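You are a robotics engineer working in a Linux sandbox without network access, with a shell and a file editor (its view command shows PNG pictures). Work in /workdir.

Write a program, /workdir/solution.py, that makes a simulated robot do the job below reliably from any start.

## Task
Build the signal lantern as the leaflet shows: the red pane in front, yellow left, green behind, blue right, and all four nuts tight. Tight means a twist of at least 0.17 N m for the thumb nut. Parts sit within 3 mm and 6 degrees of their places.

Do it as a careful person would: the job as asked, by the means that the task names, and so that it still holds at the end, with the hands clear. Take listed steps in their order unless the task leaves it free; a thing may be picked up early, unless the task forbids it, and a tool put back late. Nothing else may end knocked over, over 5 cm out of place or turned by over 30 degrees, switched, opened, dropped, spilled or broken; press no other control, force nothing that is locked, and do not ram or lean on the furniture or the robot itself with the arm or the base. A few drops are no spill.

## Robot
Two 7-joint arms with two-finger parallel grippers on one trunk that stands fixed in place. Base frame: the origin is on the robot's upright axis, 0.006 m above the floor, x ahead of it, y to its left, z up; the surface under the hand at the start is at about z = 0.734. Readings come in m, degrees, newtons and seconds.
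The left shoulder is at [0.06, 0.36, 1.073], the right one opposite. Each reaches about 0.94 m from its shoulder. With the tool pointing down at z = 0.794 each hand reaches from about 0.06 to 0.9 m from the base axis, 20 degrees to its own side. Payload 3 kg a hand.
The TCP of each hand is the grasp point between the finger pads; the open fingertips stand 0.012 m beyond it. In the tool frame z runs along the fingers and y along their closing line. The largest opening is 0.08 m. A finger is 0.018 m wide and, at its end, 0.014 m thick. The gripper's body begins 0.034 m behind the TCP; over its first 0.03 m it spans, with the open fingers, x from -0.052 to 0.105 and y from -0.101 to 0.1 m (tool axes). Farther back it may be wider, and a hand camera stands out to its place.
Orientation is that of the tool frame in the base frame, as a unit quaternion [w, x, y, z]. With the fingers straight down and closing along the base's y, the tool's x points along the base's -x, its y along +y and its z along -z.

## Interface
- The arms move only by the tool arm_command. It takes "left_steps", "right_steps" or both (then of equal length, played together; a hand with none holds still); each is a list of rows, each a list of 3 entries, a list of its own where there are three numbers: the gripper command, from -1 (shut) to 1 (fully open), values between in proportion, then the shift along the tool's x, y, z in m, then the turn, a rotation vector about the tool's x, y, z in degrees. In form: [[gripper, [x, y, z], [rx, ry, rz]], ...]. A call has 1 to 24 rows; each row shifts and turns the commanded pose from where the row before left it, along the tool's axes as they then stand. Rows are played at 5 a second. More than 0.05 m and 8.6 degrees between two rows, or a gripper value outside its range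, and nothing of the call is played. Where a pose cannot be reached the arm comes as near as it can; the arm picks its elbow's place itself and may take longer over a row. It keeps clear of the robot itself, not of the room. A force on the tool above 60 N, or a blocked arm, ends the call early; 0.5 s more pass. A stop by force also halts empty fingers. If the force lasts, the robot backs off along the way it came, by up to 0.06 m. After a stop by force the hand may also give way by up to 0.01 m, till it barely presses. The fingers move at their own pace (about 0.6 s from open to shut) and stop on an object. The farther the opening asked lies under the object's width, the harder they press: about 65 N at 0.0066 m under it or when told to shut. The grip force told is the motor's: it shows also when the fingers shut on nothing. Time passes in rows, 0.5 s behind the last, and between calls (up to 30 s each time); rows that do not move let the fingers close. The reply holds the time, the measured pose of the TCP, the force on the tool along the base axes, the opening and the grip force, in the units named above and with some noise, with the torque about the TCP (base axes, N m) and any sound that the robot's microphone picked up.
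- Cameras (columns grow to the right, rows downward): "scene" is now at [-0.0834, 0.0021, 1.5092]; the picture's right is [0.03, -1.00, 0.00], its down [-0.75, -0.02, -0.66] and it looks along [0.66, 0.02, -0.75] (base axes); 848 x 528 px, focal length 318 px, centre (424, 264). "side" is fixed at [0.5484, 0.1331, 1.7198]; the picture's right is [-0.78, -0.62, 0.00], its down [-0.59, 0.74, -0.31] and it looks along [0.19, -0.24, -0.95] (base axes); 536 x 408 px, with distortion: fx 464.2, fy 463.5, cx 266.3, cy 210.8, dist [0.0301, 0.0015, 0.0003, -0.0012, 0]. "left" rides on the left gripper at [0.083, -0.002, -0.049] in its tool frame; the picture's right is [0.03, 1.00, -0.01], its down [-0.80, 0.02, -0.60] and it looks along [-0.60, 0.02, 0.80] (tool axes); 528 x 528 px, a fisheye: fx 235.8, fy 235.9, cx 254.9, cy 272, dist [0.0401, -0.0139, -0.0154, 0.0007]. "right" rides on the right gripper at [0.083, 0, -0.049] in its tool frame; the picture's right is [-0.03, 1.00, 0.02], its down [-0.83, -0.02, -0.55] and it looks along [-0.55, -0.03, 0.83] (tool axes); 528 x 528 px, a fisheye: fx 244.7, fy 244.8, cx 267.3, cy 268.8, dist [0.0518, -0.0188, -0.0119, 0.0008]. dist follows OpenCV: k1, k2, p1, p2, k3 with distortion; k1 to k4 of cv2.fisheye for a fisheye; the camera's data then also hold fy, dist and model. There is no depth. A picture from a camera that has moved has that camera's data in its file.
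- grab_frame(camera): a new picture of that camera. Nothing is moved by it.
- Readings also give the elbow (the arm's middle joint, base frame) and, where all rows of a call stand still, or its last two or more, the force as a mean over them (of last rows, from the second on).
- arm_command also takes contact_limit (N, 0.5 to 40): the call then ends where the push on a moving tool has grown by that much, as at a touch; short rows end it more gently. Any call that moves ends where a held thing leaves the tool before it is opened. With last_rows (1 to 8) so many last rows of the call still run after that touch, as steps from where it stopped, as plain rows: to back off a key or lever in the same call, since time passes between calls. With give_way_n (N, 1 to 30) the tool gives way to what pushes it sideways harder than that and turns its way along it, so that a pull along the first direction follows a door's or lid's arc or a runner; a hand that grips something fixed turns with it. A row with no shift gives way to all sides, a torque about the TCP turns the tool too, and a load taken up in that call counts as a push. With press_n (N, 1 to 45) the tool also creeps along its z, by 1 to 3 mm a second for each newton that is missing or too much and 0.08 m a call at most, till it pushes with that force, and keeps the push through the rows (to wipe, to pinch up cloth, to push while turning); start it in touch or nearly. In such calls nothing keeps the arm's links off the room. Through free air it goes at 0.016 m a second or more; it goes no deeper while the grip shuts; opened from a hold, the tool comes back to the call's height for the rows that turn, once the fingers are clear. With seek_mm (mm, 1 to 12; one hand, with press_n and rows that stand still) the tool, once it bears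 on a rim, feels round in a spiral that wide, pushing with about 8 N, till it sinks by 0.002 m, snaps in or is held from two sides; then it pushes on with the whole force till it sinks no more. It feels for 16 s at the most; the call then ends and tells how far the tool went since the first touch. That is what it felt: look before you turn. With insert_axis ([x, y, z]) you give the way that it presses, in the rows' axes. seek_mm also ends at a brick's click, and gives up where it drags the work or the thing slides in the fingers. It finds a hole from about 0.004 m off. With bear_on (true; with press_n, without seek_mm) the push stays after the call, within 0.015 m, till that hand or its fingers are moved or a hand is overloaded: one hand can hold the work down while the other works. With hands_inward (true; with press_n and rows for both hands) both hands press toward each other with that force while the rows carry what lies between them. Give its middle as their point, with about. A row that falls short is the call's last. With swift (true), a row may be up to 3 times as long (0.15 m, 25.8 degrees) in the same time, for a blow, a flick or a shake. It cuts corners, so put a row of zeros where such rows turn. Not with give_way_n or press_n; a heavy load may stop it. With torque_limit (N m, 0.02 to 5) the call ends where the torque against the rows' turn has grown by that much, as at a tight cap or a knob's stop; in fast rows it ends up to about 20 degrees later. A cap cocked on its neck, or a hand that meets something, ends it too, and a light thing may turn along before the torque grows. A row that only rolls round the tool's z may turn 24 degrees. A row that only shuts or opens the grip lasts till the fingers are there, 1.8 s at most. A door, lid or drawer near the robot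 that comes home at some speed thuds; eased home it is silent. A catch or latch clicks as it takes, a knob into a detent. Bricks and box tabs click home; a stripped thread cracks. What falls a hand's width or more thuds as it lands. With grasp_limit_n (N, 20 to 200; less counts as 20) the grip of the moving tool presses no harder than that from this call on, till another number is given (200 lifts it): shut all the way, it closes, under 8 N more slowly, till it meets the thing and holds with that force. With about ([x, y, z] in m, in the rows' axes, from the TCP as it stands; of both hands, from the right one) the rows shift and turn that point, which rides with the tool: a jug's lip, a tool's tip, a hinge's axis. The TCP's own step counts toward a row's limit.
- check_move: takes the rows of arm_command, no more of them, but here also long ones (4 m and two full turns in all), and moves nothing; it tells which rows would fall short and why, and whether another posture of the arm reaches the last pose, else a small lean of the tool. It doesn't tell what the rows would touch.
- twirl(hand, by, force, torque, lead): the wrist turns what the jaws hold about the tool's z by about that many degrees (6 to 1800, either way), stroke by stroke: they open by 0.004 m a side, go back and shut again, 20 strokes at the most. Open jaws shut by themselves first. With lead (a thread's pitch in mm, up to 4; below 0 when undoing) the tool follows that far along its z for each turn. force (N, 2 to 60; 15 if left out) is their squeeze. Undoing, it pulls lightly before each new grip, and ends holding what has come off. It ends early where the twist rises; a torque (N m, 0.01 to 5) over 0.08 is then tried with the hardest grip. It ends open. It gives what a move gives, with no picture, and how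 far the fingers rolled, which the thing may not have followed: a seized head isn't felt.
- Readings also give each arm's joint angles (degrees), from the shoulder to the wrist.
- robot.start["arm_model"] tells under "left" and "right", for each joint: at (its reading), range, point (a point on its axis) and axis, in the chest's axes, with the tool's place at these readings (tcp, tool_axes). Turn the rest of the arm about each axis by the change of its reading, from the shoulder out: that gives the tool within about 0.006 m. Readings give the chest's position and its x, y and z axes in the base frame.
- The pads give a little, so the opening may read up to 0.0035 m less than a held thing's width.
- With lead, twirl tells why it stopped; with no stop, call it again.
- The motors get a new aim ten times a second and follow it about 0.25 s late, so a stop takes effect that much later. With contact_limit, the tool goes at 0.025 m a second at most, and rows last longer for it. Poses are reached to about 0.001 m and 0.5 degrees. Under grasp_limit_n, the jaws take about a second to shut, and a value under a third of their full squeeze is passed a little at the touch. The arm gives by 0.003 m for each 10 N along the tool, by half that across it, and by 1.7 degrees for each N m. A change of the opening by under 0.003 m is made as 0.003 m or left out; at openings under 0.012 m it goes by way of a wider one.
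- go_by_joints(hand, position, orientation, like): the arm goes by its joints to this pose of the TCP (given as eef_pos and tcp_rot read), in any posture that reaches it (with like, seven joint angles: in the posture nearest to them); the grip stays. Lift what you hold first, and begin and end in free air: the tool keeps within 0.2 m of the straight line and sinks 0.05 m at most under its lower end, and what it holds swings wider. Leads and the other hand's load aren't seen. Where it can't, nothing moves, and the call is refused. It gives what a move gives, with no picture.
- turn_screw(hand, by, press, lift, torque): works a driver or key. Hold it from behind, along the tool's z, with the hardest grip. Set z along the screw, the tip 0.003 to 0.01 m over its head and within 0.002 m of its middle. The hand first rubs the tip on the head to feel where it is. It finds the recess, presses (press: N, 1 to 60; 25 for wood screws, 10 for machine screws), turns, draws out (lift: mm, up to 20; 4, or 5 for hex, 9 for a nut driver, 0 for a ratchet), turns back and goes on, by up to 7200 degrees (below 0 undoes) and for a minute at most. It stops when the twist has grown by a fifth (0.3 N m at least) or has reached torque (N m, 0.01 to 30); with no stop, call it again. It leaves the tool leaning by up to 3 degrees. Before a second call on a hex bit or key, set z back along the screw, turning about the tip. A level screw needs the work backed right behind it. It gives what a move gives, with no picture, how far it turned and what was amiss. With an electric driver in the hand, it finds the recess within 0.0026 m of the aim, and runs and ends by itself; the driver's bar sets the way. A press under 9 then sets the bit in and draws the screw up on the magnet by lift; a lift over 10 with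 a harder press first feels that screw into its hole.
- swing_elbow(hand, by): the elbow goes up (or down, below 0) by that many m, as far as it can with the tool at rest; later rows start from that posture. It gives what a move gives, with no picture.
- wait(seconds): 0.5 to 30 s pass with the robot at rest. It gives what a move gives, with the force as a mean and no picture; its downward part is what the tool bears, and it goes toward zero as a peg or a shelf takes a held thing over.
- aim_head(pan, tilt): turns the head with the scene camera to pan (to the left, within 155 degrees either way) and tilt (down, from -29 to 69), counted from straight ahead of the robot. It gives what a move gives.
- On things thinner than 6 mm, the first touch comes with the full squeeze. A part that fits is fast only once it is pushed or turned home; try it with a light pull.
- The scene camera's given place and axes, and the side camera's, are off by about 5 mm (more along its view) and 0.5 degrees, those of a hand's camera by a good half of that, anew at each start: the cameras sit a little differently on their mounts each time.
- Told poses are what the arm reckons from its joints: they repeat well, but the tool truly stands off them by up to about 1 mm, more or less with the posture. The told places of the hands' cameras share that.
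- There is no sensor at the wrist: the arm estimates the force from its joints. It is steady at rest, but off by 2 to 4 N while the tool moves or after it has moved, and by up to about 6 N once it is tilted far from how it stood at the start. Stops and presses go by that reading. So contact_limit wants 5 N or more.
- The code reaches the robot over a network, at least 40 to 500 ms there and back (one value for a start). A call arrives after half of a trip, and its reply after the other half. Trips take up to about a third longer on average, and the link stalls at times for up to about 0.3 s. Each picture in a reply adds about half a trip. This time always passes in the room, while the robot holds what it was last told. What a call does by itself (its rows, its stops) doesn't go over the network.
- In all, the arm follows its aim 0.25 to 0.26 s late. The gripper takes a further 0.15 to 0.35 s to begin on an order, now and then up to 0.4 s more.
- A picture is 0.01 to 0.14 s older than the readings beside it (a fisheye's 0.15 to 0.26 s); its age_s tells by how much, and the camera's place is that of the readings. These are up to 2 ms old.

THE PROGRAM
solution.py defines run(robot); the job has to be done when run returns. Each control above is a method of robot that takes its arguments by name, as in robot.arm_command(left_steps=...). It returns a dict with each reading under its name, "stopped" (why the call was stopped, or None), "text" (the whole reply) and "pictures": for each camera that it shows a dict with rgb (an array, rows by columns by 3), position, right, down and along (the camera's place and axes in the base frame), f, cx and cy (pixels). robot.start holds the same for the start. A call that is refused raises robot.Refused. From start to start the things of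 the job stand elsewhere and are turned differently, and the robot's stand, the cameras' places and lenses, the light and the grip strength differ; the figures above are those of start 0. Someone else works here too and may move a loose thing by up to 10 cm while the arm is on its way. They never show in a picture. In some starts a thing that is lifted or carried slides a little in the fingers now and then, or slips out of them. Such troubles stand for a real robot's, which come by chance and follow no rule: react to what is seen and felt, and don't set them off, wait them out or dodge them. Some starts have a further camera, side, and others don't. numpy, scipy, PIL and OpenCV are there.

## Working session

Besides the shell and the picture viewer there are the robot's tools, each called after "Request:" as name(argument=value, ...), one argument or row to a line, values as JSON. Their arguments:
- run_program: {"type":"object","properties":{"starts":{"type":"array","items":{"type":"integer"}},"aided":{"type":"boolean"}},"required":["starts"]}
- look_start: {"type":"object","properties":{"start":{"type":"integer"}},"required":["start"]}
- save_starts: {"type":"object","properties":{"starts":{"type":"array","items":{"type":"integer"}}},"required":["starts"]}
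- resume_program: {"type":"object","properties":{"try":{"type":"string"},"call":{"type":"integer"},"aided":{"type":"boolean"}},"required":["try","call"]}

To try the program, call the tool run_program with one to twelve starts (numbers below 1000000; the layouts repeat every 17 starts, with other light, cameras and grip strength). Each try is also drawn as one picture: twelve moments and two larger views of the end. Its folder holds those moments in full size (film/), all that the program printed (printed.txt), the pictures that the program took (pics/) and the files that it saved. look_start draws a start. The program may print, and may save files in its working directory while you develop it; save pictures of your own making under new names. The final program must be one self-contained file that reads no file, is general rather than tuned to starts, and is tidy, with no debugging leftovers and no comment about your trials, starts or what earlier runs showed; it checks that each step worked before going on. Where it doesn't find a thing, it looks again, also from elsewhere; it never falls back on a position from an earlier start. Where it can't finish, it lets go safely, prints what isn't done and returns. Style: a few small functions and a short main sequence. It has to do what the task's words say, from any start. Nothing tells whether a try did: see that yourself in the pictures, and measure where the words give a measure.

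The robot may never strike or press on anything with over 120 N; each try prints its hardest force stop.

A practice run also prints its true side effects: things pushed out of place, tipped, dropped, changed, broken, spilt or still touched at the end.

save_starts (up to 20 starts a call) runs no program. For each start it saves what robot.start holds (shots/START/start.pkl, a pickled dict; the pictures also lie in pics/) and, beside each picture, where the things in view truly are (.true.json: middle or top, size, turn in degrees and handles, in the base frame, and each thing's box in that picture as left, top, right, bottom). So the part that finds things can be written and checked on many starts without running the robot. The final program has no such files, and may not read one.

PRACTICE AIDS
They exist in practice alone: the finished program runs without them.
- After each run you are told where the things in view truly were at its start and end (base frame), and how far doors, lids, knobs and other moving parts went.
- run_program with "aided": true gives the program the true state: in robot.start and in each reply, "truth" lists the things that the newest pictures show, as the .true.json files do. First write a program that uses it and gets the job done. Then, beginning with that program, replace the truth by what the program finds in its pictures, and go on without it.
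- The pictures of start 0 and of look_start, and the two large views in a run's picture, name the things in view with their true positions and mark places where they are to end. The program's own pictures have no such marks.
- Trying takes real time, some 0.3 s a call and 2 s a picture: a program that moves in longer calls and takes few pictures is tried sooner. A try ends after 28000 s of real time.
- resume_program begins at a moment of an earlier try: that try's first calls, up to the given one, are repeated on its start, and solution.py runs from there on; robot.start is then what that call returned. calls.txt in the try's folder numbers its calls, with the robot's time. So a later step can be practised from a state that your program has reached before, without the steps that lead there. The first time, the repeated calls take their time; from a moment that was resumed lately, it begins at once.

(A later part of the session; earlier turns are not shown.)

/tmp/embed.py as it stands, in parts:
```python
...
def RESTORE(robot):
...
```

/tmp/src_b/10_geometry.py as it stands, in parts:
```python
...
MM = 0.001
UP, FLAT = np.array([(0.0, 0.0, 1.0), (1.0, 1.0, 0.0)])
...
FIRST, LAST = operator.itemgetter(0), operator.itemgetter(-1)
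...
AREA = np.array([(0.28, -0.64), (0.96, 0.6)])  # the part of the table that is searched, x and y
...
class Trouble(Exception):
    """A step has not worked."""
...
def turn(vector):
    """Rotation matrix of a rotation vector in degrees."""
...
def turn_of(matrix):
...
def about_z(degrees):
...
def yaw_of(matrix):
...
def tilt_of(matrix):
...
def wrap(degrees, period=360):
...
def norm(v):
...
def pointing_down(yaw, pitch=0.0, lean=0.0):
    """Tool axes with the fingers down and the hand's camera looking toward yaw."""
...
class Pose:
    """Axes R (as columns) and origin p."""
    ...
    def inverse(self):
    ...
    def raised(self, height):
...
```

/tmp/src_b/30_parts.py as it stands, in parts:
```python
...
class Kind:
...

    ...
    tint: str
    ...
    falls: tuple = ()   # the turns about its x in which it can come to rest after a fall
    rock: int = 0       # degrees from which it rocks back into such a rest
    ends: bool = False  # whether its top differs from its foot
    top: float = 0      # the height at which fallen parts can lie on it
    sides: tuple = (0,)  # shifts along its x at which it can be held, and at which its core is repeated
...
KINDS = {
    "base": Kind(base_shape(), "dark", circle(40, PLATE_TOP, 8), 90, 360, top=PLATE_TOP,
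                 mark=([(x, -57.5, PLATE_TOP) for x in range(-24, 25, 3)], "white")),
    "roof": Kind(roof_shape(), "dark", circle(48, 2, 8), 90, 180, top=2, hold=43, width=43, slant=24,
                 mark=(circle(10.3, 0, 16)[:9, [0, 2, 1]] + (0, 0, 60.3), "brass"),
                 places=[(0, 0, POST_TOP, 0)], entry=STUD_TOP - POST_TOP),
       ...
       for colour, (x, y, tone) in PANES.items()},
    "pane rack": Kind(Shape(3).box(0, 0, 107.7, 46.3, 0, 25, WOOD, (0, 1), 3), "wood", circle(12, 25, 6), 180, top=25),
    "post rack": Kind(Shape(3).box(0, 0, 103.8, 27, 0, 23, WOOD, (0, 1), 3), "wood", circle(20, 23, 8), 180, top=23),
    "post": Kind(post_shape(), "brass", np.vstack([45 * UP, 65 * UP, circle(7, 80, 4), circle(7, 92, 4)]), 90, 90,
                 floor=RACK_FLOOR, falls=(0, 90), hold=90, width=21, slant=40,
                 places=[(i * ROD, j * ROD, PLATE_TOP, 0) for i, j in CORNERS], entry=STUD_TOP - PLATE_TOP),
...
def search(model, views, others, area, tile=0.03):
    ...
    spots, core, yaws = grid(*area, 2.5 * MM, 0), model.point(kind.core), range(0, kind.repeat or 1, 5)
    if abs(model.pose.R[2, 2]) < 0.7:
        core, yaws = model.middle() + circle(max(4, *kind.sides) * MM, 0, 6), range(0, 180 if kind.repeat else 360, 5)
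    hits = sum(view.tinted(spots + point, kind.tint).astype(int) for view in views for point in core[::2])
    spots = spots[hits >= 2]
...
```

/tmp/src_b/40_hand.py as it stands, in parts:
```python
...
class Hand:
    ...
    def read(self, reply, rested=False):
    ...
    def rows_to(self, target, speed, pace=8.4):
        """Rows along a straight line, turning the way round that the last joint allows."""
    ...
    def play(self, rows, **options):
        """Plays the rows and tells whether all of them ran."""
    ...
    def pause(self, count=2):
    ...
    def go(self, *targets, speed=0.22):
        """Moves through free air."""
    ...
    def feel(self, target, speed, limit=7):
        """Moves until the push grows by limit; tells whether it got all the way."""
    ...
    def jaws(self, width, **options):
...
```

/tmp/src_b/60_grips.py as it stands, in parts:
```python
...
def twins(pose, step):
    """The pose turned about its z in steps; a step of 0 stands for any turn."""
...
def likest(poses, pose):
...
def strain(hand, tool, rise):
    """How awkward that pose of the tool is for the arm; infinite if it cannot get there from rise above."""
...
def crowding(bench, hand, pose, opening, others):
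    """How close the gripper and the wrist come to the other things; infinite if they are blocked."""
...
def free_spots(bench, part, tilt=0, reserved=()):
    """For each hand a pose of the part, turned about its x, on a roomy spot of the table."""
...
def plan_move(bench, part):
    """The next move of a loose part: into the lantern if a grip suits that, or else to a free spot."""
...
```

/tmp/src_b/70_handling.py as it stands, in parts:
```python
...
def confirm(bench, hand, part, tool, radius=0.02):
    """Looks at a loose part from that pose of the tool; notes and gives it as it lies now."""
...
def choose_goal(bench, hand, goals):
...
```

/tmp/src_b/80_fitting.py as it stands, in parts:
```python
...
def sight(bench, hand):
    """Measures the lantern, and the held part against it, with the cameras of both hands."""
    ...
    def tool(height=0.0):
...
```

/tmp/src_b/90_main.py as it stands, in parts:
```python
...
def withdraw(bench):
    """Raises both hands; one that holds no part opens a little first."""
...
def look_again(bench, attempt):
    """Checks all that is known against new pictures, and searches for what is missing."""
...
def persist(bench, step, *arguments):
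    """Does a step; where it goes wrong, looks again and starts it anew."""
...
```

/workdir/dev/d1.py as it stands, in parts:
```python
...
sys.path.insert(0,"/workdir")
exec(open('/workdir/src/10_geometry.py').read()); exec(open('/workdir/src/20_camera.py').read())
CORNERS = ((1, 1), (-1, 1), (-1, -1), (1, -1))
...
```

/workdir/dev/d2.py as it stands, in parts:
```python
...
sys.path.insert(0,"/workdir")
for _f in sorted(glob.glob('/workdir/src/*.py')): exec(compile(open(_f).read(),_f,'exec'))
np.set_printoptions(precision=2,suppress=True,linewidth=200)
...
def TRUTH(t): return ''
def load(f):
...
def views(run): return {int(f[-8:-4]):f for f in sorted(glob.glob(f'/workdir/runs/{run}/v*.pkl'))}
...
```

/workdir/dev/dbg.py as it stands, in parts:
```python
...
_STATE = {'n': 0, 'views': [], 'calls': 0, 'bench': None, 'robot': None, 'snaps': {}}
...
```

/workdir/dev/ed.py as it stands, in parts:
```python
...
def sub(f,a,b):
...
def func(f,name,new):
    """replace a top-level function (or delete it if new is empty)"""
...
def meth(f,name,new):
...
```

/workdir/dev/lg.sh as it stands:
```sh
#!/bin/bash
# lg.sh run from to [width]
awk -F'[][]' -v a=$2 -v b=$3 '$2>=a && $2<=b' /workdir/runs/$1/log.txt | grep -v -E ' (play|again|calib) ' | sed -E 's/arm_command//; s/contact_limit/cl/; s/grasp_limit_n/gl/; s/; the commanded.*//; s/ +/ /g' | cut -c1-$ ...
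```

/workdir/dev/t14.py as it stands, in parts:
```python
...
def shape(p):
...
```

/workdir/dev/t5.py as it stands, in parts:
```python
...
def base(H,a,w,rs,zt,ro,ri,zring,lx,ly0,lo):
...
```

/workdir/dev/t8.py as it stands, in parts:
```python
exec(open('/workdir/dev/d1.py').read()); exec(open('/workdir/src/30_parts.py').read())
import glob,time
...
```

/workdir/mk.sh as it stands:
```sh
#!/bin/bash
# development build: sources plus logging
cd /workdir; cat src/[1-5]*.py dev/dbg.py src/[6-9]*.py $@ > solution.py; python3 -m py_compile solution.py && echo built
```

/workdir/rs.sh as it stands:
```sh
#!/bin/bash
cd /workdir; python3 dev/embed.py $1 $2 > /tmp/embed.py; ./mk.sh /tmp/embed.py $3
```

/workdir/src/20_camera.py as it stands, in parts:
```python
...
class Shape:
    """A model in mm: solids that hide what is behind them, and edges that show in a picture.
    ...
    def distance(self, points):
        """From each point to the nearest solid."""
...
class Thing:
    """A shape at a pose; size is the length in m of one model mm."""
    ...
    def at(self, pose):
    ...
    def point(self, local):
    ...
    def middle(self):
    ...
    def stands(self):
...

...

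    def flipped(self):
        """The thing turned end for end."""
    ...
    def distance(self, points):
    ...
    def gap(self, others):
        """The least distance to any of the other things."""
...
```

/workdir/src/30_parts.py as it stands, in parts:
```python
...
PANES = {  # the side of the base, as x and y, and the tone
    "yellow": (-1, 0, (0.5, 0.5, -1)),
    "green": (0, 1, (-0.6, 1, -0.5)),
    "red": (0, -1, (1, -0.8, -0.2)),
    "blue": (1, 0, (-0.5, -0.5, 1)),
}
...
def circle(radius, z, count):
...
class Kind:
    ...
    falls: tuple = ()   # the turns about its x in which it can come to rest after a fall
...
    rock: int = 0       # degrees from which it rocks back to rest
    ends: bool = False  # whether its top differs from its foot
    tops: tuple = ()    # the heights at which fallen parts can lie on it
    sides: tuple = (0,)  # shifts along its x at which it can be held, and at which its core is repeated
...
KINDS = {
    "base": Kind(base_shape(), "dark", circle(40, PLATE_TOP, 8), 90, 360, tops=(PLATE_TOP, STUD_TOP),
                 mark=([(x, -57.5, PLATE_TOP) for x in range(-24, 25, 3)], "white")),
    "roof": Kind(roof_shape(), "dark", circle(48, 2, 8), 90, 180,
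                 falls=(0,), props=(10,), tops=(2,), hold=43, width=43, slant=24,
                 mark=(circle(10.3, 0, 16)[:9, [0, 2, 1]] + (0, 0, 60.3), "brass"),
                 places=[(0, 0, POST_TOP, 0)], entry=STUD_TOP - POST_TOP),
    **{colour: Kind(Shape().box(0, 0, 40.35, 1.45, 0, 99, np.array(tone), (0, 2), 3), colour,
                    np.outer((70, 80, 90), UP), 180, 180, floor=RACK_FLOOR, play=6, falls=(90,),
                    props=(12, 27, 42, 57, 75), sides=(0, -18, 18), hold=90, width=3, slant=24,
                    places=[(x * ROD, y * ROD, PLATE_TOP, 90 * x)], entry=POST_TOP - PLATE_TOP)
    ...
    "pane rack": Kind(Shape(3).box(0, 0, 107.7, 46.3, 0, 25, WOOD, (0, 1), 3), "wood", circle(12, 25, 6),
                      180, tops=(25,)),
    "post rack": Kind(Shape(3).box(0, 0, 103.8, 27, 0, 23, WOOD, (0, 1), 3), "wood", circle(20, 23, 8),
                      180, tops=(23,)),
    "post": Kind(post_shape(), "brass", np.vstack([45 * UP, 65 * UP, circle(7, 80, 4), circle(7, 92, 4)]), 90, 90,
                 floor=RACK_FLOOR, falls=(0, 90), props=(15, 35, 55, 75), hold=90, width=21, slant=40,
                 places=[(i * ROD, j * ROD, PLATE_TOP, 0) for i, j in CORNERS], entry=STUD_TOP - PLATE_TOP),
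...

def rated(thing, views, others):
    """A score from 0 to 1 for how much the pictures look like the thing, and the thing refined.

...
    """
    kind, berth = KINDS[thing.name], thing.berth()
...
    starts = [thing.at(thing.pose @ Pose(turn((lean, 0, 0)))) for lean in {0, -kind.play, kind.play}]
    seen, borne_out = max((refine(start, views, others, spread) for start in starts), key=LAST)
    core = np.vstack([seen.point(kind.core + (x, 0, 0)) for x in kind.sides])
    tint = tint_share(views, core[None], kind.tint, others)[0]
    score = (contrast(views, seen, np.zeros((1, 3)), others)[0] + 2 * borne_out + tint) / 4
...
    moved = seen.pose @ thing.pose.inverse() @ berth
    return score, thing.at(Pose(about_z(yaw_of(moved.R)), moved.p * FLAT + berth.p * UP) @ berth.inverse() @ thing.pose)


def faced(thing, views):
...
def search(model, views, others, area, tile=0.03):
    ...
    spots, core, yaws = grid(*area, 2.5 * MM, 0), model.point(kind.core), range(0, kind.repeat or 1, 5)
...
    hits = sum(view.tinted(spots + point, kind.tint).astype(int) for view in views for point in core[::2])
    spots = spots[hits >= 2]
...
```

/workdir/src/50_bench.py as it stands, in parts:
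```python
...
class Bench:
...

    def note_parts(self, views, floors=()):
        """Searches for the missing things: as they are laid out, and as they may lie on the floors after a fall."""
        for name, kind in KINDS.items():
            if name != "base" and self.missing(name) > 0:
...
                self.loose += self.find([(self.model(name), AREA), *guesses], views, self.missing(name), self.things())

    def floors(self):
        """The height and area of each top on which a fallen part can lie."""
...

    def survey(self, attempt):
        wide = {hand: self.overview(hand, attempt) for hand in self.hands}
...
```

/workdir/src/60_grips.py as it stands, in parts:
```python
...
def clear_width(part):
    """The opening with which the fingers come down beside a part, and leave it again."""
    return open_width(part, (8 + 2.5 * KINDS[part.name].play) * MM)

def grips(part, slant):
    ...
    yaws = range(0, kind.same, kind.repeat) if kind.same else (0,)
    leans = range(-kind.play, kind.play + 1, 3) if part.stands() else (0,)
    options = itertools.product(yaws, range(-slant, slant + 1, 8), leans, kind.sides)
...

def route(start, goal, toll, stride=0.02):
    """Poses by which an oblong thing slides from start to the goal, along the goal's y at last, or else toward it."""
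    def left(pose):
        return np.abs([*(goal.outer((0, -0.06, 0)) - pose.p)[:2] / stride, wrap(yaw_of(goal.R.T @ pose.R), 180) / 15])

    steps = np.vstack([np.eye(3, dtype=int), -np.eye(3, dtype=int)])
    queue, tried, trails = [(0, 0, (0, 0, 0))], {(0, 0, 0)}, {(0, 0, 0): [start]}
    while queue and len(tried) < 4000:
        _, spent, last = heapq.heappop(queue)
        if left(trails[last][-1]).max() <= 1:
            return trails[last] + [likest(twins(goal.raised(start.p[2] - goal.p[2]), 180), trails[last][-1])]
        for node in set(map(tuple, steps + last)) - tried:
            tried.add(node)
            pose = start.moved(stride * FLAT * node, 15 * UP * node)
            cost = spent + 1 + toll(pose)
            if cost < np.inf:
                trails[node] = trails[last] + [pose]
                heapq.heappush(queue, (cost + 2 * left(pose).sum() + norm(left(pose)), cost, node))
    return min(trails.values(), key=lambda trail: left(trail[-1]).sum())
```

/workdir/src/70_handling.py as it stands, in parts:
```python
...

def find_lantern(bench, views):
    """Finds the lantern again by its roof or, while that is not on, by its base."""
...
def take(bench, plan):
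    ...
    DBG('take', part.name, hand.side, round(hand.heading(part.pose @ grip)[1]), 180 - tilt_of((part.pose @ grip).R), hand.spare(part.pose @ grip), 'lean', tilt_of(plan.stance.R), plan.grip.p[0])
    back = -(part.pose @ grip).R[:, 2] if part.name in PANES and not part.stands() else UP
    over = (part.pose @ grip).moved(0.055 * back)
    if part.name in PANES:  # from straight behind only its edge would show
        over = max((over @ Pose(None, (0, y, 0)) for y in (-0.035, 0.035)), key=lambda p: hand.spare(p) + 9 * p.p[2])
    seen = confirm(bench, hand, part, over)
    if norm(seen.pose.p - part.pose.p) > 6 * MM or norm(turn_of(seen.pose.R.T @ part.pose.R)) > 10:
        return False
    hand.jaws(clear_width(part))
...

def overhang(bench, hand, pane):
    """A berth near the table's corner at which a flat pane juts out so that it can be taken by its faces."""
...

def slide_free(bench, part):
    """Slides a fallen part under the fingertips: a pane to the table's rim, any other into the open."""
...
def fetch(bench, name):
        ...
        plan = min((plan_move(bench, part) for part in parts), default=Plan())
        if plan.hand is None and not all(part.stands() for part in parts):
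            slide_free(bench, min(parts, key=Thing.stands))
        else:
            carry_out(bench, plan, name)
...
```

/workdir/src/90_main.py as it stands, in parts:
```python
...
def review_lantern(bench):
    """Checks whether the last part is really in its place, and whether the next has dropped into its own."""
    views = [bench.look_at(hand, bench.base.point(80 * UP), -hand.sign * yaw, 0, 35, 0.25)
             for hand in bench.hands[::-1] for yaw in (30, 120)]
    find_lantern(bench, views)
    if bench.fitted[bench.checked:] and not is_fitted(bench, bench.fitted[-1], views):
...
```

```bash
cd /workdir && cp -r src /tmp/src_b && cat > /tmp/e.py <<'E'
exec(open('/workdir/dev/ed.py').read())
C='src/20_camera.py'; P='src/30_parts.py'; B='src/50_bench.py'; G='src/60_grips.py'; T='src/70_handling.py'; F='src/80_fitting.py'; M='src/90_main.py'
sub(C,'''    def flipped(self):''','''    def is_plumb(self):
        return abs(self.pose.R[2, 2]) > 0.9999

    def flipped(self):''')
sub(P,"    rock: int = 0 ","    props: tuple = ()   # the same, where it leans on something\n    rock: int = 0 ")
sub(P,"from which it rocks back into such a rest","from which it rocks back to rest")
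sub(P,"play=6, falls=(90,),\n                    sides","play=6, falls=(90,),\n                    props=(12, 27, 42, 57, 75), sides")
sub(P,"falls=(0, 90), hold=90,","falls=(0, 90), props=(15, 35, 55, 75), hold=90,")
sub(P,"90, 180, top=2, hold=43, width=43, slant=24,\n","90, 180,\n                 falls=(0,), props=(10,), top=2, hold=43, width=43, slant=24,\n")
func(P,'rated','''
def rated(thing, views, others):
    """A score from 0 to 1 for how much the pictures look like the thing, and the thing refined.

    It keeps its height and tilt, unless it has fallen and is seen to lean on something.
    """
    kind, berth = KINDS[thing.name], thing.berth()
    free = kind.props and not thing.is_plumb()
    spread = (4, 4, 4, 5, 5, 5) if free else (4, 4, 0, kind.play / 3, 0, 5)
    starts = [thing.at(thing.pose @ Pose(turn((lean, 0, 0)))) for lean in {0, -kind.play, kind.play}]
    seen, borne_out = max((refine(start, views, others, spread) for start in starts), key=LAST)
    core = np.vstack([seen.point(kind.core + (x, 0, 0)) for x in kind.sides])
    tint = tint_share(views, core[None], kind.tint, others)[0]
    score = (contrast(views, seen, np.zeros((1, 3)), others)[0] + 2 * borne_out + tint) / 4
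    if free and np.abs(seen.point(kind.shape.frame) - thing.point(kind.shape.frame))[:, 2].max() > 5 * MM:
        return score - 0.05, seen
    moved = seen.pose @ thing.pose.inverse() @ berth
    return score, thing.at(Pose(about_z(yaw_of(moved.R)), moved.p * FLAT + berth.p * UP) @ berth.inverse() @ thing.pose)
''')
sub(P,'''    if abs(model.pose.R[2, 2]) < 0.7:
        core, yaws = model.middle() + circle(max(4, *kind.sides) * MM, 0, 6), range(0, 180 if kind.repeat else 360, 5)
''','''    if not model.is_plumb():
        ring = circle(max(4, *kind.sides) * MM, 0, 6)[:, [0, 2, 1]]
        core, yaws = model.middle() + ring @ model.pose.R.T, range(0, 360, 8)
''')
meth(B,'note_parts','''
    def note_parts(self, views, floors=()):
        """Searches for the missing things: as they are laid out, and as they may lie on the floors after a fall."""
        for name, kind in KINDS.items():
            if name != "base" and self.missing(name) > 0:
                rests = itertools.product(kind.falls + kind.props, floors)
                guesses = [(self.model(name, tilt, floor), area) for tilt, (floor, area) in rests]
                self.loose += self.find([(self.model(name), AREA), *guesses], views, self.missing(name), self.things())
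''')
meth(B,'floors','''
    def floors(self):
        """The height and area of each top on which a fallen part can lie."""
        tops = [thing.point(z * UP) for thing in self.lantern() + self.loose for z in KINDS[thing.name].tops]
        table = np.array([self.rim.min_bound, self.rim.max_bound])
        return [(self.level, table), *((top[2], around(top, 0.11)) for top in tops if top[2] > self.level + 0.01)]
''')
sub(P,"    top: float = 0      # the height at which","    tops: tuple = ()    # the heights at which")
s=open('/workdir/'+P).read()
for a,b in [("top=PLATE_TOP,","tops=(PLATE_TOP, STUD_TOP),"),("top=2,","tops=(2,),"),(", 180, top=25)",",\n                      180, tops=(25,))"),(", 180, top=23)",",\n                      180, tops=(23,))")]:
    assert s.count(a)==1,a; s=s.replace(a,b)
open('/workdir/'+P,'w').write(s)
E
python3 /tmp/e.py; cat > dev/t31.py <<'E'
exec(open('/workdir/dev/d2.py').read())
def bench_of(v):
    r=v.rec; B=Bench.__new__(Bench); B.level,B.size,B.base,B.loose=r['level'],r['size'],v.base,list(v.loose); B.hands=[]; B.tight=[]
    B.fitted=[t.at(v.base.pose.inverse()@t.pose) for t in v.fitted]; B.rim=ConvexHull(r['rim'])
    B.fixed=[Thing('leaflet',Shape(),Pose(*r['fixed'][0][0]))]; B.fixed[0].shape.boxes=r['fixed'][0][1]; return B
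CAND=[]
def DBG(*a,level=1):
    if a[0]=='cand': CAND.append(a[2])
if __name__=='__main__':
  for s in sys.argv[1:]:
    V=views('025_start'+s); R={k:pickle.load(open(f,'rb')) for k,f in V.items()}
    ks=[k for k,r in R.items() if r.get('rim') is not None and not any(n in PANES for n,_ in r['loose'])][:8]
    vs=[load(V[k]) for k in ks]; B=bench_of(vs[0]); T={t['name']:t for v in vs for t in v.rec['truth']}
    for name in PANES:
        CAND.clear(); t0=time.time(); B.missing=lambda n:int(n==name); n0=len(B.loose); B.note_parts(vs,B.floors()); t=T[name+' pane']
        f=B.loose[-1] if len(B.loose)>n0 else None
        print(s,name,'true z %.0f tilt %d'%((t['centre'][2]-B.level)*1e3,t['tilt']),np.array(CAND[:2]),f and ((f.middle()-t['centre'])*1e3).round(0),f and round(tilt_of(f.pose.R)),'%.0fs'%(time.time()-t0),flush=True)
E
(timeout 560 python3 dev/t31.py 0 1 3 8 > /tmp/f1 2>&1 & timeout 560 python3 dev/t31.py 9 11 15 4 > /tmp/f2 2>&1; wait); cat /tmp/f1 /tmp/f2
```

```text
0 yellow true z 1 tilt 90 [0.75 0.52] [-1. -0.  3.] 88 57s
0 green true z 53 tilt 6 [0.95 0.85] [-3.  1. -6.] 12 38s
0 red true z 53 tilt 6 [0.91 0.85] [ 1. -0. -6.] 12 51s
0 blue true z 9 tilt 83 [0.94 0.55] [-0.  0.  1.] 97 62s
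1 yellow true z 53 tilt 2 [0.95 0.7 ] [ 1. -0.  1.] 0 64s
1 green true z 1 tilt 90 [0.99 0.63] [ 0. -0.  1.] 90 58s
1 red true z 27 tilt 90 [0.91 0.9 ] [-0. -1.  0.] 89 62s
1 blue true z 3 tilt 89 [0.98 0.93] [-0. -1. -1.] 90 61s
3 yellow true z 13 tilt 77 [0.78 0.77] [ 1. -0. -1.] 103 93s
9 yellow true z 68 tilt 10 [0.9  0.47] [-0. -1. -3.] 10 113s
9 green true z 10 tilt 90 [0.81 0.67] [1. 0. 1.] 91 55s
9 red true z 1 tilt 90 [1.   0.95] [0. 0. 0.] 90 26s
9 blue true z 1 tilt 90 [0.98 0.58] [0. 0. 0.] 90 47s
11 yellow true z 40 tilt 37 [0.8  0.68] [-0. -0.  0.] 37 83s
11 green true z 26 tilt 90 [0.75 0.65] [-10.   6. -11.] 70 42s
11 red true z 28 tilt 88 [0.91 0.89] [-0.  1.  1.] 86 89s
11 blue true z 63 tilt 16 [0.69 0.62] [11. -4. -7.] 0 32s
```

```bash
cd /workdir && cat > /tmp/e.py <<'E'
exec(open('/workdir/dev/ed.py').read())
C='src/20_camera.py'; P='src/30_parts.py'; B='src/50_bench.py'; G='src/60_grips.py'; T='src/70_handling.py'; F='src/80_fitting.py'; M='src/90_main.py'
meth(B,'find','''
    def find(self, guesses, views, count, others, tile=0.03, least=0.6):
        """Up to count things which the pictures show besides the others; guesses are pairs of model and area."""
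        kind, found = KINDS[guesses[0][0].name], []
        ratings = [rated(thing, shown, others) for model, area in guesses
                   for _, thing, shown in search(model, views, others, area, tile)[:4 + 3 * count]]
        for score, thing in sorted(ratings, key=FIRST, reverse=True):
            core = thing.point(kind.core.mean(0))[None]
            if all(other.distance(core)[0] > 6 * MM * thing.is_plumb() for other in others + found):
                DBG('cand', thing.name, round(score, 2), thing.middle(), round(yaw_of(thing.pose.R)), round(tilt_of(thing.pose.R)), TRUTH(thing), level=2 if len(found) <= count and score > .5 else 9)
                if score > least:
                    found.append(faced(thing, views)[0] if kind.mark else thing)
        return found[:count]
''')
meth(B,'note_parts','''
    def note_parts(self, views, floors=()):
        """Searches for the missing things: as they are laid out, and as they may lie on the floors after a fall."""
        for name, kind in KINDS.items():
            for tilts, least in [(kind.falls, 0.82)] * bool(floors) + [(kind.falls + kind.props, 0.6)]:
                if name != "base" and self.missing(name) > 0:
                    guesses = [(self.model(name), AREA)]
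                    guesses += [(self.model(name, tilt, floor), area) for tilt in tilts for floor, area in floors]
                    self.loose += self.find(guesses, views, self.missing(name), self.things(), least=least)
''')
sub(G,"(8 + 2.5 * KINDS[part.name].play) * MM)","(8 + 2.5 * KINDS[part.name].play * part.is_plumb()) * MM)")
sub(G,"3) if part.stands() else (0,)","3) if part.is_plumb() else (0,)")
func(G,'route','''
def route(start, goal, toll, stride=0.02):
    """Poses by which an oblong thing slides from start to the goal, or as near to it as it can get."""
    def left(pose):
        return np.abs([*(goal.p - pose.p)[:2] / stride, wrap(yaw_of(goal.R.T @ pose.R), 180) / 15])

    steps = np.vstack([np.eye(3, dtype=int), -np.eye(3, dtype=int)])
    queue, tried, trails = [(0, 0, (0, 0, 0))], {(0, 0, 0)}, {(0, 0, 0): [start]}
    while queue and len(tried) < 4000:
        _, spent, last = heapq.heappop(queue)
        if left(trails[last][-1]).max() <= 0.6:
            break
        for node in set(map(tuple, steps + last)) - tried:
            tried.add(node)
            pose = start.moved(stride * FLAT * node, 15 * UP * node)
            cost = spent + 1 + toll(pose)
            if cost < np.inf:
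                trails[node] = trails[last] + [pose]
                heapq.heappush(queue, (cost + 2 * left(pose).sum() + norm(left(pose)), cost, node))
    return min(trails.values(), key=lambda trail: left(trail[-1]).sum())[1:]
''')
func(T,'overhang','''
def overhang(bench, hand, flat):
    """A berth at that hand's side of the table from which a flat pane juts out, to be taken by its faces."""
    view = bench.look_at(hand, np.array([0.44, hand.sign * 0.58, bench.level]), -hand.sign * 45, -25, 0, 0.2)
    known, seen = bench.rim.points, find_table([view], bench.level)
    bench.rim = ConvexHull(np.vstack([known[hand.sign * known[:, 1] < 0.3], seen]))
    bench.stand_by(hand, [hand.shoulder])
    corner, berths = seen[np.argmax(seen @ (-1, hand.sign))], []
    for x, yaw in itertools.product((0.06, 0.11), (0, 20)):
        *outward, offset = max(bench.rim.equations, key=lambda line: line @ (corner[0] + x, corner[1], 1))
        point = corner + (x, 0) - np.multiply(outward, (corner + (x, 0)) @ outward + offset + 8 * MM)
        berths.append(Pose(about_z(np.degrees(np.arctan2(-outward[0], outward[1])) + hand.sign * yaw), (*point, 0)))
    efforts = [plan_move(bench, flat.at(berth @ flat.pose)).effort for berth in berths]
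    DBG('side', corner, [(*berth.p[:2], yaw_of(berth.R)) for berth in berths], efforts)
    if min(efforts) == np.inf:
        raise Trouble(f"the {flat.name} pane cannot be taken at the table's rim")
    return berths[np.argmin(efforts)]
''')
func(T,'slide_free','''
def slide_way(bench, hand, flat, start, toll):
    """The berths through which a part is slid: into the open, or else toward the rim and, from close by, over it."""
    if flat.name not in PANES:
        return route(start, free_spots(bench, flat)[bench.hands.index(hand)], toll)
    end = overhang(bench, hand, flat)
    if norm(end.p - start.p) < 0.14:
        return [likest(twins(end, 180), start)]
    return route(start, end @ Pose(None, (0, -0.09, 0)), toll)


def slide_free(bench, part):
    """Slides a fallen part under the fingertips to where it can be taken."""
    others, opening = bench.things(but=part), 0.045 * (part.name in PANES)
    flat = bench.model(part.name, 180 if part.is_plumb() else 90, bench.level)
    start = Pose(part.berth().R, part.middle() * FLAT)
    top, margin = part.middle()[2] + flat.middle()[2] - bench.level, min(0.04, bench.inside(start.p))

    def effort(hand, touch, berth):
        return strain(hand, berth @ touch, 0.03) + 2 * crowding(bench, hand, berth @ touch, opening, others)

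    def toll(berth):
        if bench.inside(berth.p) < margin:
            return np.inf
        slid = flat.at(berth @ flat.pose)
        near = [thing for thing in others if thing.distance(slid.middle()[None])[0] < 0.085]
        return effort(hand, touch, berth) / 3 + sum(max(0, 15 - slid.gap([thing]) / MM) for thing in near)

    touches = [Pose(pointing_down(yaw, pitch), top * UP) @ Pose(None, (-9 * MM * np.sign(pitch), 0, -0.012))
               for yaw in range(0, 360, 15) for pitch in (0, -20, 20, -40)]
    hand, touch = min(itertools.product(bench.hands, touches),
                      key=lambda pair: effort(*pair, start) - 20 * pair[0].sign * (start.p - bench.base.pose.p)[1])
    if effort(hand, touch, start) == np.inf:
        raise Trouble(f"no hand can get at the {part.name}")
    way = slide_way(bench, hand, flat, start, toll)
    DBG('route', np.array([(*pose.p[:2] * 1000, yaw_of(pose.R)) for pose in [start] + way]).round().astype(int).tolist().__repr__(), hand.side, 180 - tilt_of(touch.R))
    if not way:
        raise Trouble(f"there is no way to slide the {part.name}")
    seen = confirm(bench, hand, part, (start @ touch).raised(0.09))
    if has_moved(part, seen):
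        return
    hand.width = opening
    hand.go((start @ touch).raised(0.07))
    hand.feel((start @ touch).raised(-5 * MM), 0.015, 6)
    rows = [row for berth in way[::-2][::-1] for row in hand.rows_to(berth @ touch, 0.05, 4)]
    hand.play(hand.pause(3) + rows, press_n=10, insert_axis=(-touch.R[2]).tolist())
    berth = hand.pose @ touch.inverse()
    slid = flat.at(Pose(about_z(yaw_of(berth.R)), berth.p * FLAT) @ flat.pose)
    bench.replace(seen, slid)
    hand.go(hand.pose.raised(0.03), speed=0.05)
    confirm(bench, hand, slid, hand.pose.raised(0.06), 0.05)
''')
sub(T,'''def find_lantern(''','''def has_moved(part, seen):
    return norm(seen.pose.p - part.pose.p) > 6 * MM or norm(turn_of(seen.pose.R.T @ part.pose.R)) > 10


def find_lantern(''')
sub(T,"    if norm(seen.pose.p - part.pose.p) > 6 * MM or norm(turn_of(seen.pose.R.T @ part.pose.R)) > 10:\n        return False","    if has_moved(part, seen):\n        return False")
sub(T,"    back = -(part.pose @ grip).R[:, 2] if part.name in PANES and not part.stands() else UP\n    over = (part.pose @ grip).moved(0.055 * back)\n","    tool = part.pose @ grip\n    back = UP if abs(tool.R[2, 1]) < 0.15 else -tool.R[:, 2]\n    over = tool.moved(0.055 * back)\n")
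sub(T,"""        if plan.hand is None and not all(part.stands() for part in parts):
            slide_free(bench, min(parts, key=Thing.stands))
""","""        fallen = [part for part in parts if tilt_of(part.pose.R) > 1]
        if plan.hand is None and fallen:
            slide_free(bench, fallen[0])
""")
sub(M,"""    views = [bench.look_at(hand, bench.base.point(80 * UP), -hand.sign * yaw, 0, 35, 0.25)
             for hand in bench.hands[::-1] for yaw in (30, 120)]
    find_lantern""","""    views = [bench.look_at(hand, bench.base.point(80 * UP), -hand.sign * yaw, 0, 35, 0.25)
             for hand in bench.hands[::-1] for yaw in (30, 120)]
    find_lantern""")
E
python3 /tmp/e.py; cat > dev/x4.py <<'E'
def run(robot):
    bench = RESTORE(robot); bench.checked = 0
    for hand in bench.hands: hand.width = 0.08
    look_again(bench, 0)
    for name in NAMES:
        try:
            hand = persist(bench, fetch, bench, name)
            goal = choose_goal(bench, hand, bench.goals(name)) @ hand.held.pose.inverse()
            bench.bring(hand, goal.raised(0.14)); bench.stand_by(bench.other(hand)); sight(bench, hand)
            print('RECOVERED', name, TRUTH(hand.load()))
        except Trouble as t:
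            print('FAILED', name, t)
        break
E
for s in 9 4; do ls runs/025_start$s/v*.pkl | sed 's/.*v0*//; s/.pkl//' | tr '\n' ' '; echo; grep -n "take nut" runs/025_start$s/log.txt | head -1; done; sed -i 's/b.tight=\[\]/b.tight=[]; b.checked=len(b.fitted)/' dev/embed.py
```

```text
4 7 11 14 17 20 23 26 30 33 36 39 43 46 62 75 94 109 112 116 119 122 125 129 132 135 153 167 181 195 215 218 222 225 
61:[132] take nut left -1 0.0 0.2807 lean 0.0 0.0
4 7 11 14 17 20 23 26 30 33 36 39 50 54 68 83 97 112 115 119 122 125 128 132 135 138 152 168 182 200 214 217 221 224 
65:[135] take nut left 2 0.0 0.3101 lean 0.0 0.0
```

```bash
cd /workdir && cat > dev/x4.py <<'E'
def run(robot):
    bench = RESTORE(robot); done = []; missing = bench.missing
    bench.missing = lambda n: 0 if n in done else missing(n)
    for hand in bench.hands: hand.width = 0.08
    look_again(bench, 0)
    for name in NAMES:
        t0 = time.time()
        try:
            hand = persist(bench, fetch, bench, name)
            goal = choose_goal(bench, hand, bench.goals(name)) @ hand.held.pose.inverse()
            bench.bring(hand, goal.raised(0.14)); bench.stand_by(bench.other(hand)); sight(bench, hand)
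            print('RECOVERED', name, _STATE['calls'], TRUTH(hand.load()), '%.0fs' % (time.time() - t0))
            bench.bring(hand, Pose(pointing_down(0), (0.15, hand.sign * 0.8, bench.level + 0.25))); hand.held = None; hand.jaws(0.08)
        except Trouble as t:
            print('FAILED', name, t); withdraw(bench)
        done.append(name)
E
echo "NAMES=['yellow','red','blue','green']" > /tmp/n.py; cat /tmp/n.py dev/x4.py > /tmp/x.py; ./rs.sh 025_start9 132 /tmp/x.py
```

```text
built
```

Request:
resume_program(
  try="025_start9",
  call=132,
  aided=true,
)

```text
start 9: the program ran to its end; ended at 1017 s after 790 calls; force stops 0; side effects: lantern blue on the floor; lantern red on the floor; lantern green on the floor; lantern yellow on the floor; picture: runs/027_start9/film.png
truly, at the start (base frame, m): lantern base middle [0.541, 0.04, 0.81], turned -112.0 degrees; lantern candle middle [0.732, 0.075, 0.77], turned -8.0 degrees; corner post middle [0.794, 0.342, 0.802], turned -78.0 degrees; corner post middle [0.8, 0.286, 0.802], turned -172.0 degrees; corner post middle [0.805, 0.23, 0.802], turned 96.0 degrees; corner post middle [0.81, 0.174, 0.802], turned -78.0 degrees; blue pane middle [0.803, -0.12, 0.801], turned 93.0 degrees; red pane middle [0.81, -0.238, 0.801], turned 93.0 degrees; green pane middle [0.749, -0.242, 0.801], turned 93.0 degrees; yellow pane middle [0.742, -0.124, 0.801], turned 93.0 degrees; lantern roof middle [0.611, -0.204, 0.78], turned 96.0 degrees; thumb nut middle [0.618, 0.224, 0.75], turned 40.0 degrees; thumb nut middle [0.602, 0.172, 0.75], turned -87.0 degrees; thumb nut middle [0.682, 0.279, 0.75], turned -2.0 degrees; thumb nut middle [0.573, 0.371, 0.75], turned -60.0 degrees; pane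 rack middle [0.776, -0.181, 0.755], turned -87.0 degrees
truly, at the end (base frame, m): lantern base middle [0.542, 0.041, 0.81], turned -112.0 degrees; lantern candle middle [0.732, 0.075, 0.77], turned -8.0 degrees; corner post middle [0.794, 0.342, 0.802], turned -78.0 degrees; corner post middle [0.8, 0.286, 0.802], turned -172.0 degrees; corner post middle [0.805, 0.23, 0.802], turned 96.0 degrees; corner post middle [0.81, 0.174, 0.802], turned -78.0 degrees; blue pane middle [0.151, -0.865, 0.004], turned 180.0 degrees; red pane middle [0.149, -0.727, 0.004], turned -1.0 degrees; green pane middle [0.154, -0.738, 0.025], turned -174.0 degrees; yellow pane middle [0.121, 0.748, 0.004], turned -175.0 degrees; lantern roof middle [0.635, -0.251, 0.78], turned 129.0 degrees; thumb nut middle [0.618, 0.224, 0.75], turned 40.0 degrees; thumb nut middle [0.602, 0.172, 0.75], turned -87.0 degrees; thumb nut middle [0.682, 0.279, 0.75], turned -2.0 degrees; thumb nut middle [0.573, 0.371, 0.75], turned -60.0 degrees; post rack middle [0.802, 0.258, 0.754], turned -84.0 degrees
RECOVERED yellow 44 vs truth [-0.1  0.7 -0.7] yaw -21.7/158.0 tilt 0.8/0 51s
RECOVERED red 274 vs truth [0.1 1.  0.6] yaw 68.7/69.0 tilt 0.8/180 125s
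RECOVERED blue 501 vs truth [-0.3 -0.  -0. ] yaw 158.1/-22.0 tilt 0.5/180 130s
Trying again: no hand can get at the green.
Trying again: no hand can get at the green.
RECOVERED green 787 vs truth [ 0.4 -0.1 -0.4] yaw 68.8/-111.0 tilt 0.1/0 205s
```

```bash
cd /workdir; dev/lg.sh 027_start9 46 790 230 | grep -v -E "check|sight|base \||slide|fitted" | sed -E 's/ T \[[^]]*\]//; s/vs truth//' | head -80
```

```text
[47] . left {} p [149.8 799.8 992.8] F [ 0.1 1.9 -0.4] w 0.0799 0.1 heard: thud, thud
[47] plan red inf 90 -> 0 0.016
[72] plan red 8.8 90 -> 0 0.016
[93] plan red 8.0 90 -> 0 0.016
[107] plan red 8.8 90 -> 0 0.016
[127] plan red 8.0 90 -> 0 0.016
[127] side [ 0.307 -0.666] [[ 0.367 -0.666 -175.711]
[127] route [[735, -465, -5], [715, -465, -5], [695, -465, -5], [675, -465, -5], [655, -465, -5], [635, -465, -5], [615, -465, -5], [595, -465, -5], [575, -465, -5], [555, -465, -5], [535, -465, -5], [515, -465, -5], [495, -465, -
[130] spot red [1.] [ 0.885 -1.082 0. ]  [0.8 0.4 0.2] yaw -5.9/-6.0 tilt 90.0/90
[132] . right {'cl': 6} p [ 734.7 -465.3 757.4] F [ 1.4 -0.3 -0.1] w 0.0446 0.0 
[133] . right {'cl': 6} p [ 735.3 -464.6 757.2] F [ 0. -1.2 -0.8] w 0.0446 0.0 stopped in row 2 (right hand): TOUCH
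[134] . right {'press_n': 10, 'insert_axis': [1.2246467991473532e-16, -0.0, 1.0]} p [ 557.3 -465.7 757.1] F [ 3.3 -1.5 10.1] w 0.0445 0.1 
[135] . right {'press_n': 10, 'insert_axis': [1.2246467991473532e-16, -0.0, 1.0]} p [ 395.8 -574.9 757.2] F [ 1.8 2.3 10.6] w 0.0445 0.0 
[136] . right {'press_n': 10, 'insert_axis': [1.2246467991473532e-16, -0.0, 1.0]} p [ 395.9 -585.2 757.3] F [ 2.3 2. 12.4] w 0.0445 0.1 
[140] spot red [1.] [-3.562 -4.388 0. ]  [0.4 0.9 0.2] yaw -20.2/-20.0 tilt 90.0/90
[140] plan red inf 90 -> 0 0.016
[164] plan red 8.8 90 -> 0 0.016
[185] plan red 8.0 90 -> 0 0.016
[199] plan red 8.8 90 -> 0 0.016
[219] plan red 8.0 90 -> 0 0.016
[219] side [ 0.307 -0.666] [[ 0.367 -0.666 -175.601]
[219] route [[396, -587, -20], [367, -666, -16]] right 0.0
[222] spot red [1.] [ 0.215 -0.769 0. ]  [0.7 0.1 0.2] yaw -20.1/-20.0 tilt 90.0/90
[224] . right {'cl': 6} p [ 396.2 -586.2 758.7] F [ 1.7 -0.8 -2.3] w 0.0446 0.0 
[225] . right {'cl': 6} p [ 396.3 -586.4 757.4] F [1. 0.5 0.7] w 0.0446 0.1 stopped in row 2 (right hand): TOUCH
[226] . right {'press_n': 10, 'insert_axis': [1.2246467991473532e-16, -0.0, 1.0]} p [ 368.8 -665.7 757.2] F [ 0.4 2.8 10.1] w 0.0445 0.1 
[230] spot red [0.99] [ 0.107 -3.232 0. ]  [ 0.7 -0.4 0.2] yaw -15.4/-16.0 tilt 90.0/90
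[251] plan red 8.0 90 -> 0 0.016
[251] take red right -11 90.0 0.097 lean 0.0 0.0
[255] spot red [0.98] [-0.371 0.912 0. ]  [0.3 0.5 0.2] yaw -15.5/-16.0 tilt 90.0/90
[265] . right {'cl': 8} p [ 356.9 -708. 744.2] F [ 0.1 -2.2 0.8] w 0.0196 0.1 
[266] . right {'gl': 40} p [ 356.9 -708.1 743.9] F [ 0.2 -2.1 0.8] w 0.0031 34.9 
[268] . right {'cl': 40} p [ 356.9 -707.5 772.6] F [ 1.1 -3.3 -0.7] w 0.0031 35.0 
[274] base  [0.3 0.5 0.5] yaw -111.6/-112.0 tilt 0.0/0 | held vs truth [0.1 1. 0.6] yaw 68.7/69.0 tilt 0.8/180
[277] . right {} p [ 148.1 -798.7 990.5] F [ 0.4 -0.2 -1.1] w 0.0797 0.1 heard: thud, thud, thud
[277] plan blue inf 90 -> 0 0.016
[301] plan blue 9.2 90 -> 0 0.016
[322] plan blue 8.4 90 -> 0 0.016
[336] plan blue 9.2 90 -> 0 0.016
[356] plan blue 8.4 90 -> 0 0.016
[356] side [ 0.307 -0.666] [[ 0.367 -0.666 -175.764]
[356] route [[384, 28, -58], [384, 28, -43], [384, 28, -28], [384, 8, -28], [384, 8, -13], [384, -12, -13], [384, -32, -13], [384, -52, -13], [384, -72, -13], [384, -92, -13], [384, -112, -13], [384, -132, -13], [384, -152, -13], 
[359] spot blue [0.972] [-1.148 0.239 0. ]  [-0.6 0.7 0.2] yaw -57.6/-58.0 tilt 90.0/90
[361] . right {'cl': 6} p [384. 28. 758.2] F [ 2. -2.6 -1.2] w 0.0448 0.1 
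[362] . right {'cl': 6} p [384. 28.1 757.5] F [ 2. -2.7 0.2] w 0.0448 0.0 stopped in row 2 (right hand): TOUCH
[363] . right {'press_n': 10, 'insert_axis': [1.2246467991473532e-16, -0.0, 1.0]} p [382.8 -89.7 757.1] F [2.9 2.1 9.8] w 0.0448 0.6 
[364] . right {'press_n': 10, 'insert_axis': [1.2246467991473532e-16, -0.0, 1.0]} p [ 381.8 -310.6 757. ] F [-0.4 1.5 8. ] w 0.0448 0.3 
[365] . right {'press_n': 10, 'insert_axis': [1.2246467991473532e-16, -0.0, 1.0]} p [ 381.6 -523.5 757.2] F [1.4 1.4 7.3] w 0.0448 0.6 
[366] . right {'press_n': 10, 'insert_axis': [1.2246467991473532e-16, -0.0, 1.0]} p [ 381.9 -572.3 757.1] F [-0.1 -1.1 8.3] w 0.0448 0.8 
[367] . right {'press_n': 10, 'insert_axis': [1.2246467991473532e-16, -0.0, 1.0]} p [ 381.6 -572.7 757.1] F [-1.2 -1.7 9.1] w 0.0448 0.2 
[368] . right {'press_n': 10, 'insert_axis': [1.2246467991473532e-16, -0.0, 1.0]} p [ 381.7 -572.9 757.2] F [ 0.5 -2.1 10.8] w 0.0448 0.2 
[372] spot blue [1.] [-1.358 3.484 0. ]  [ 0.9 -0.6 0.2] yaw 166.6/167.0 tilt 90.0/90
[372] plan blue inf 90 -> 0 0.016
[396] plan blue 9.2 90 -> 0 0.016
[417] plan blue 8.4 90 -> 0 0.016
[431] plan blue 9.2 90 -> 0 0.016
[451] plan blue 8.4 90 -> 0 0.016
[451] side [ 0.307 -0.666] [[ 0.367 -0.666 -175.601]
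[451] route [[383, -572, 167], [367, -666, 164]] right 0.0
[454] spot blue [1.] [-0.299 0.087 0. ]  [ 0.6 -0.5 0.2] yaw 166.7/167.0 tilt 90.0/90
[456] . right {'cl': 6} p [ 383.8 -571.5 758.6] F [-1.2 -1.3 0.1] w 0.0448 0.1 
[457] . right {'cl': 6} p [ 383.8 -571.6 757.5] F [-1.5 -2.9 -0.3] w 0.0448 0.1 stopped in row 2 (right hand): TOUCH
[458] . right {'press_n': 10, 'insert_axis': [1.2246467991473532e-16, -0.0, 1.0]} p [ 368.1 -665.9 757.1] F [-0.9 3.3 10.9] w 0.0448 0.0 
[462] spot blue [0.99] [-4.335 -0.225 0. ]  [0.8 0.3 0.2] yaw 165.2/165.0 tilt 90.0/90
[483] plan blue 8.4 90 -> 0 0.016
[483] take blue right -10 90.0 0.097 lean 180.0 0.0
[487] spot blue [0.997] [-0.002 1.4 0. ]  [0.8 1.7 0.2] yaw 165.1/165.0 tilt 90.0/90
[493] . right {'cl': 8} p [ 355.7 -706.3 744.3] F [ 0.6 -0.9 -0.5] w 0.0187 0.0 
[494] . right {'gl': 40} p [ 355.8 -706.3 744.1] F [ 1. -1.1 -0.9] w 0.0031 35.6 
[496] . right {'cl': 40} p [ 355.7 -705.5 772.1] F [ 1. -3.4 0.1] w 0.0031 34.7 
[501] base  [-0.3 0.3 0.3] yaw -111.6/-112.0 tilt 0.0/0 | held vs truth [-0.3 -0. -0. ] yaw 158.1/-22.0 tilt 0.5/180
[504] . right {} p [ 151.3 -801. 990.8] F [-0.4 -2.2 0.4] w 0.0797 0.1 heard: thud, thud
[504] plan green inf 90 -> 0 0.016
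[504] TROUBLE no hand can get at the green
[505] . left {} p [491.1 311.8 982.7] F [-0.6 -2. -0.3] w 0.0799 0.0 heard: thud
[533] spot base [0.89] [0.385 0.028 0. ]  [0.1 0.3 0.3] yaw -111.6/-112.0 tilt 0.0/0
[533] plan green inf 90 -> 0 0.016
[533] TROUBLE no hand can get at the green
[561] spot base [0.889] [-0.068 -0.108 0. ]  [-0. 0.2 0.3] yaw -111.6/-112.0 tilt 0.0/0
[561] cand green 0.83 [ 0.559 -0.077 0.753] -88 90  [-0.8 0. -0.2] yaw -88.3/92.0 tilt 90.4/90
```

```bash
cd /workdir && cat > dev/t32.py <<'E'
src=open('/workdir/dev/t31.py').read(); exec(src[:src.index('if __name__')])
for s in sys.argv[1:]:
    V=views('025_start'+s); R={k:pickle.load(open(f,'rb')) for k,f in V.items()}; out=[]
    ks=[k for k,r in R.items() if r.get('rim') is not None and not any(n in PANES for n,_ in r['loose'])][:8]
    for names,kk in ((list(PANES),ks),(['roof','candle','nut'],list(V)[-4:])):
        vs=[load(V[k]) for k in kk]; B0=bench_of(vs[0]); 
        if names[0]=='roof': B0.loose+=[t for t in B.loose if t.name in PANES]
        B=B0; TT=[t for v in vs for t in (v.rec['truth'] or [])]
        if not TT: continue
        for name in names:
            CAND.clear(); t0=time.time(); cnt=Bench.missing(B,name); n0=len(B.loose); B.missing=lambda n:(cnt-(len(B.loose)-n0))*(n==name); B.note_parts(vs,B.floors())
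            print(s,name,'%d/%d'%(len(B.loose)-n0,cnt),max(CAND,default=0),'%.0fs'%(time.time()-t0),end=' ')
            for f in B.loose[n0:]:
                t=min((t for t in TT if name in t['name']),key=lambda t:norm(f.middle()-t['centre'])); out.append((name,f.pose.R,f.pose.p))
                print('| z %.0f tilt %d/%d'%((t['centre'][2]-B.level)*1e3,round(tilt_of(f.pose.R)),t['tilt']),((f.middle()-t['centre'])*1e3).round(0),end=' ')
            print(flush=True)
    pickle.dump((ks[0],out),open(f'/workdir/runs/drops{s}.pkl','wb'))
E
(python3 dev/t32.py 0 1 3 8 > /tmp/f1 2>&1 & python3 dev/t32.py 9 11 15 4 > /tmp/f2 2>&1; wait); cat /tmp/f1 /tmp/f2
```

```text
Still running in the background as job /tmp/bash_jobs.1000/33a884379f86 (pid 7736).
```

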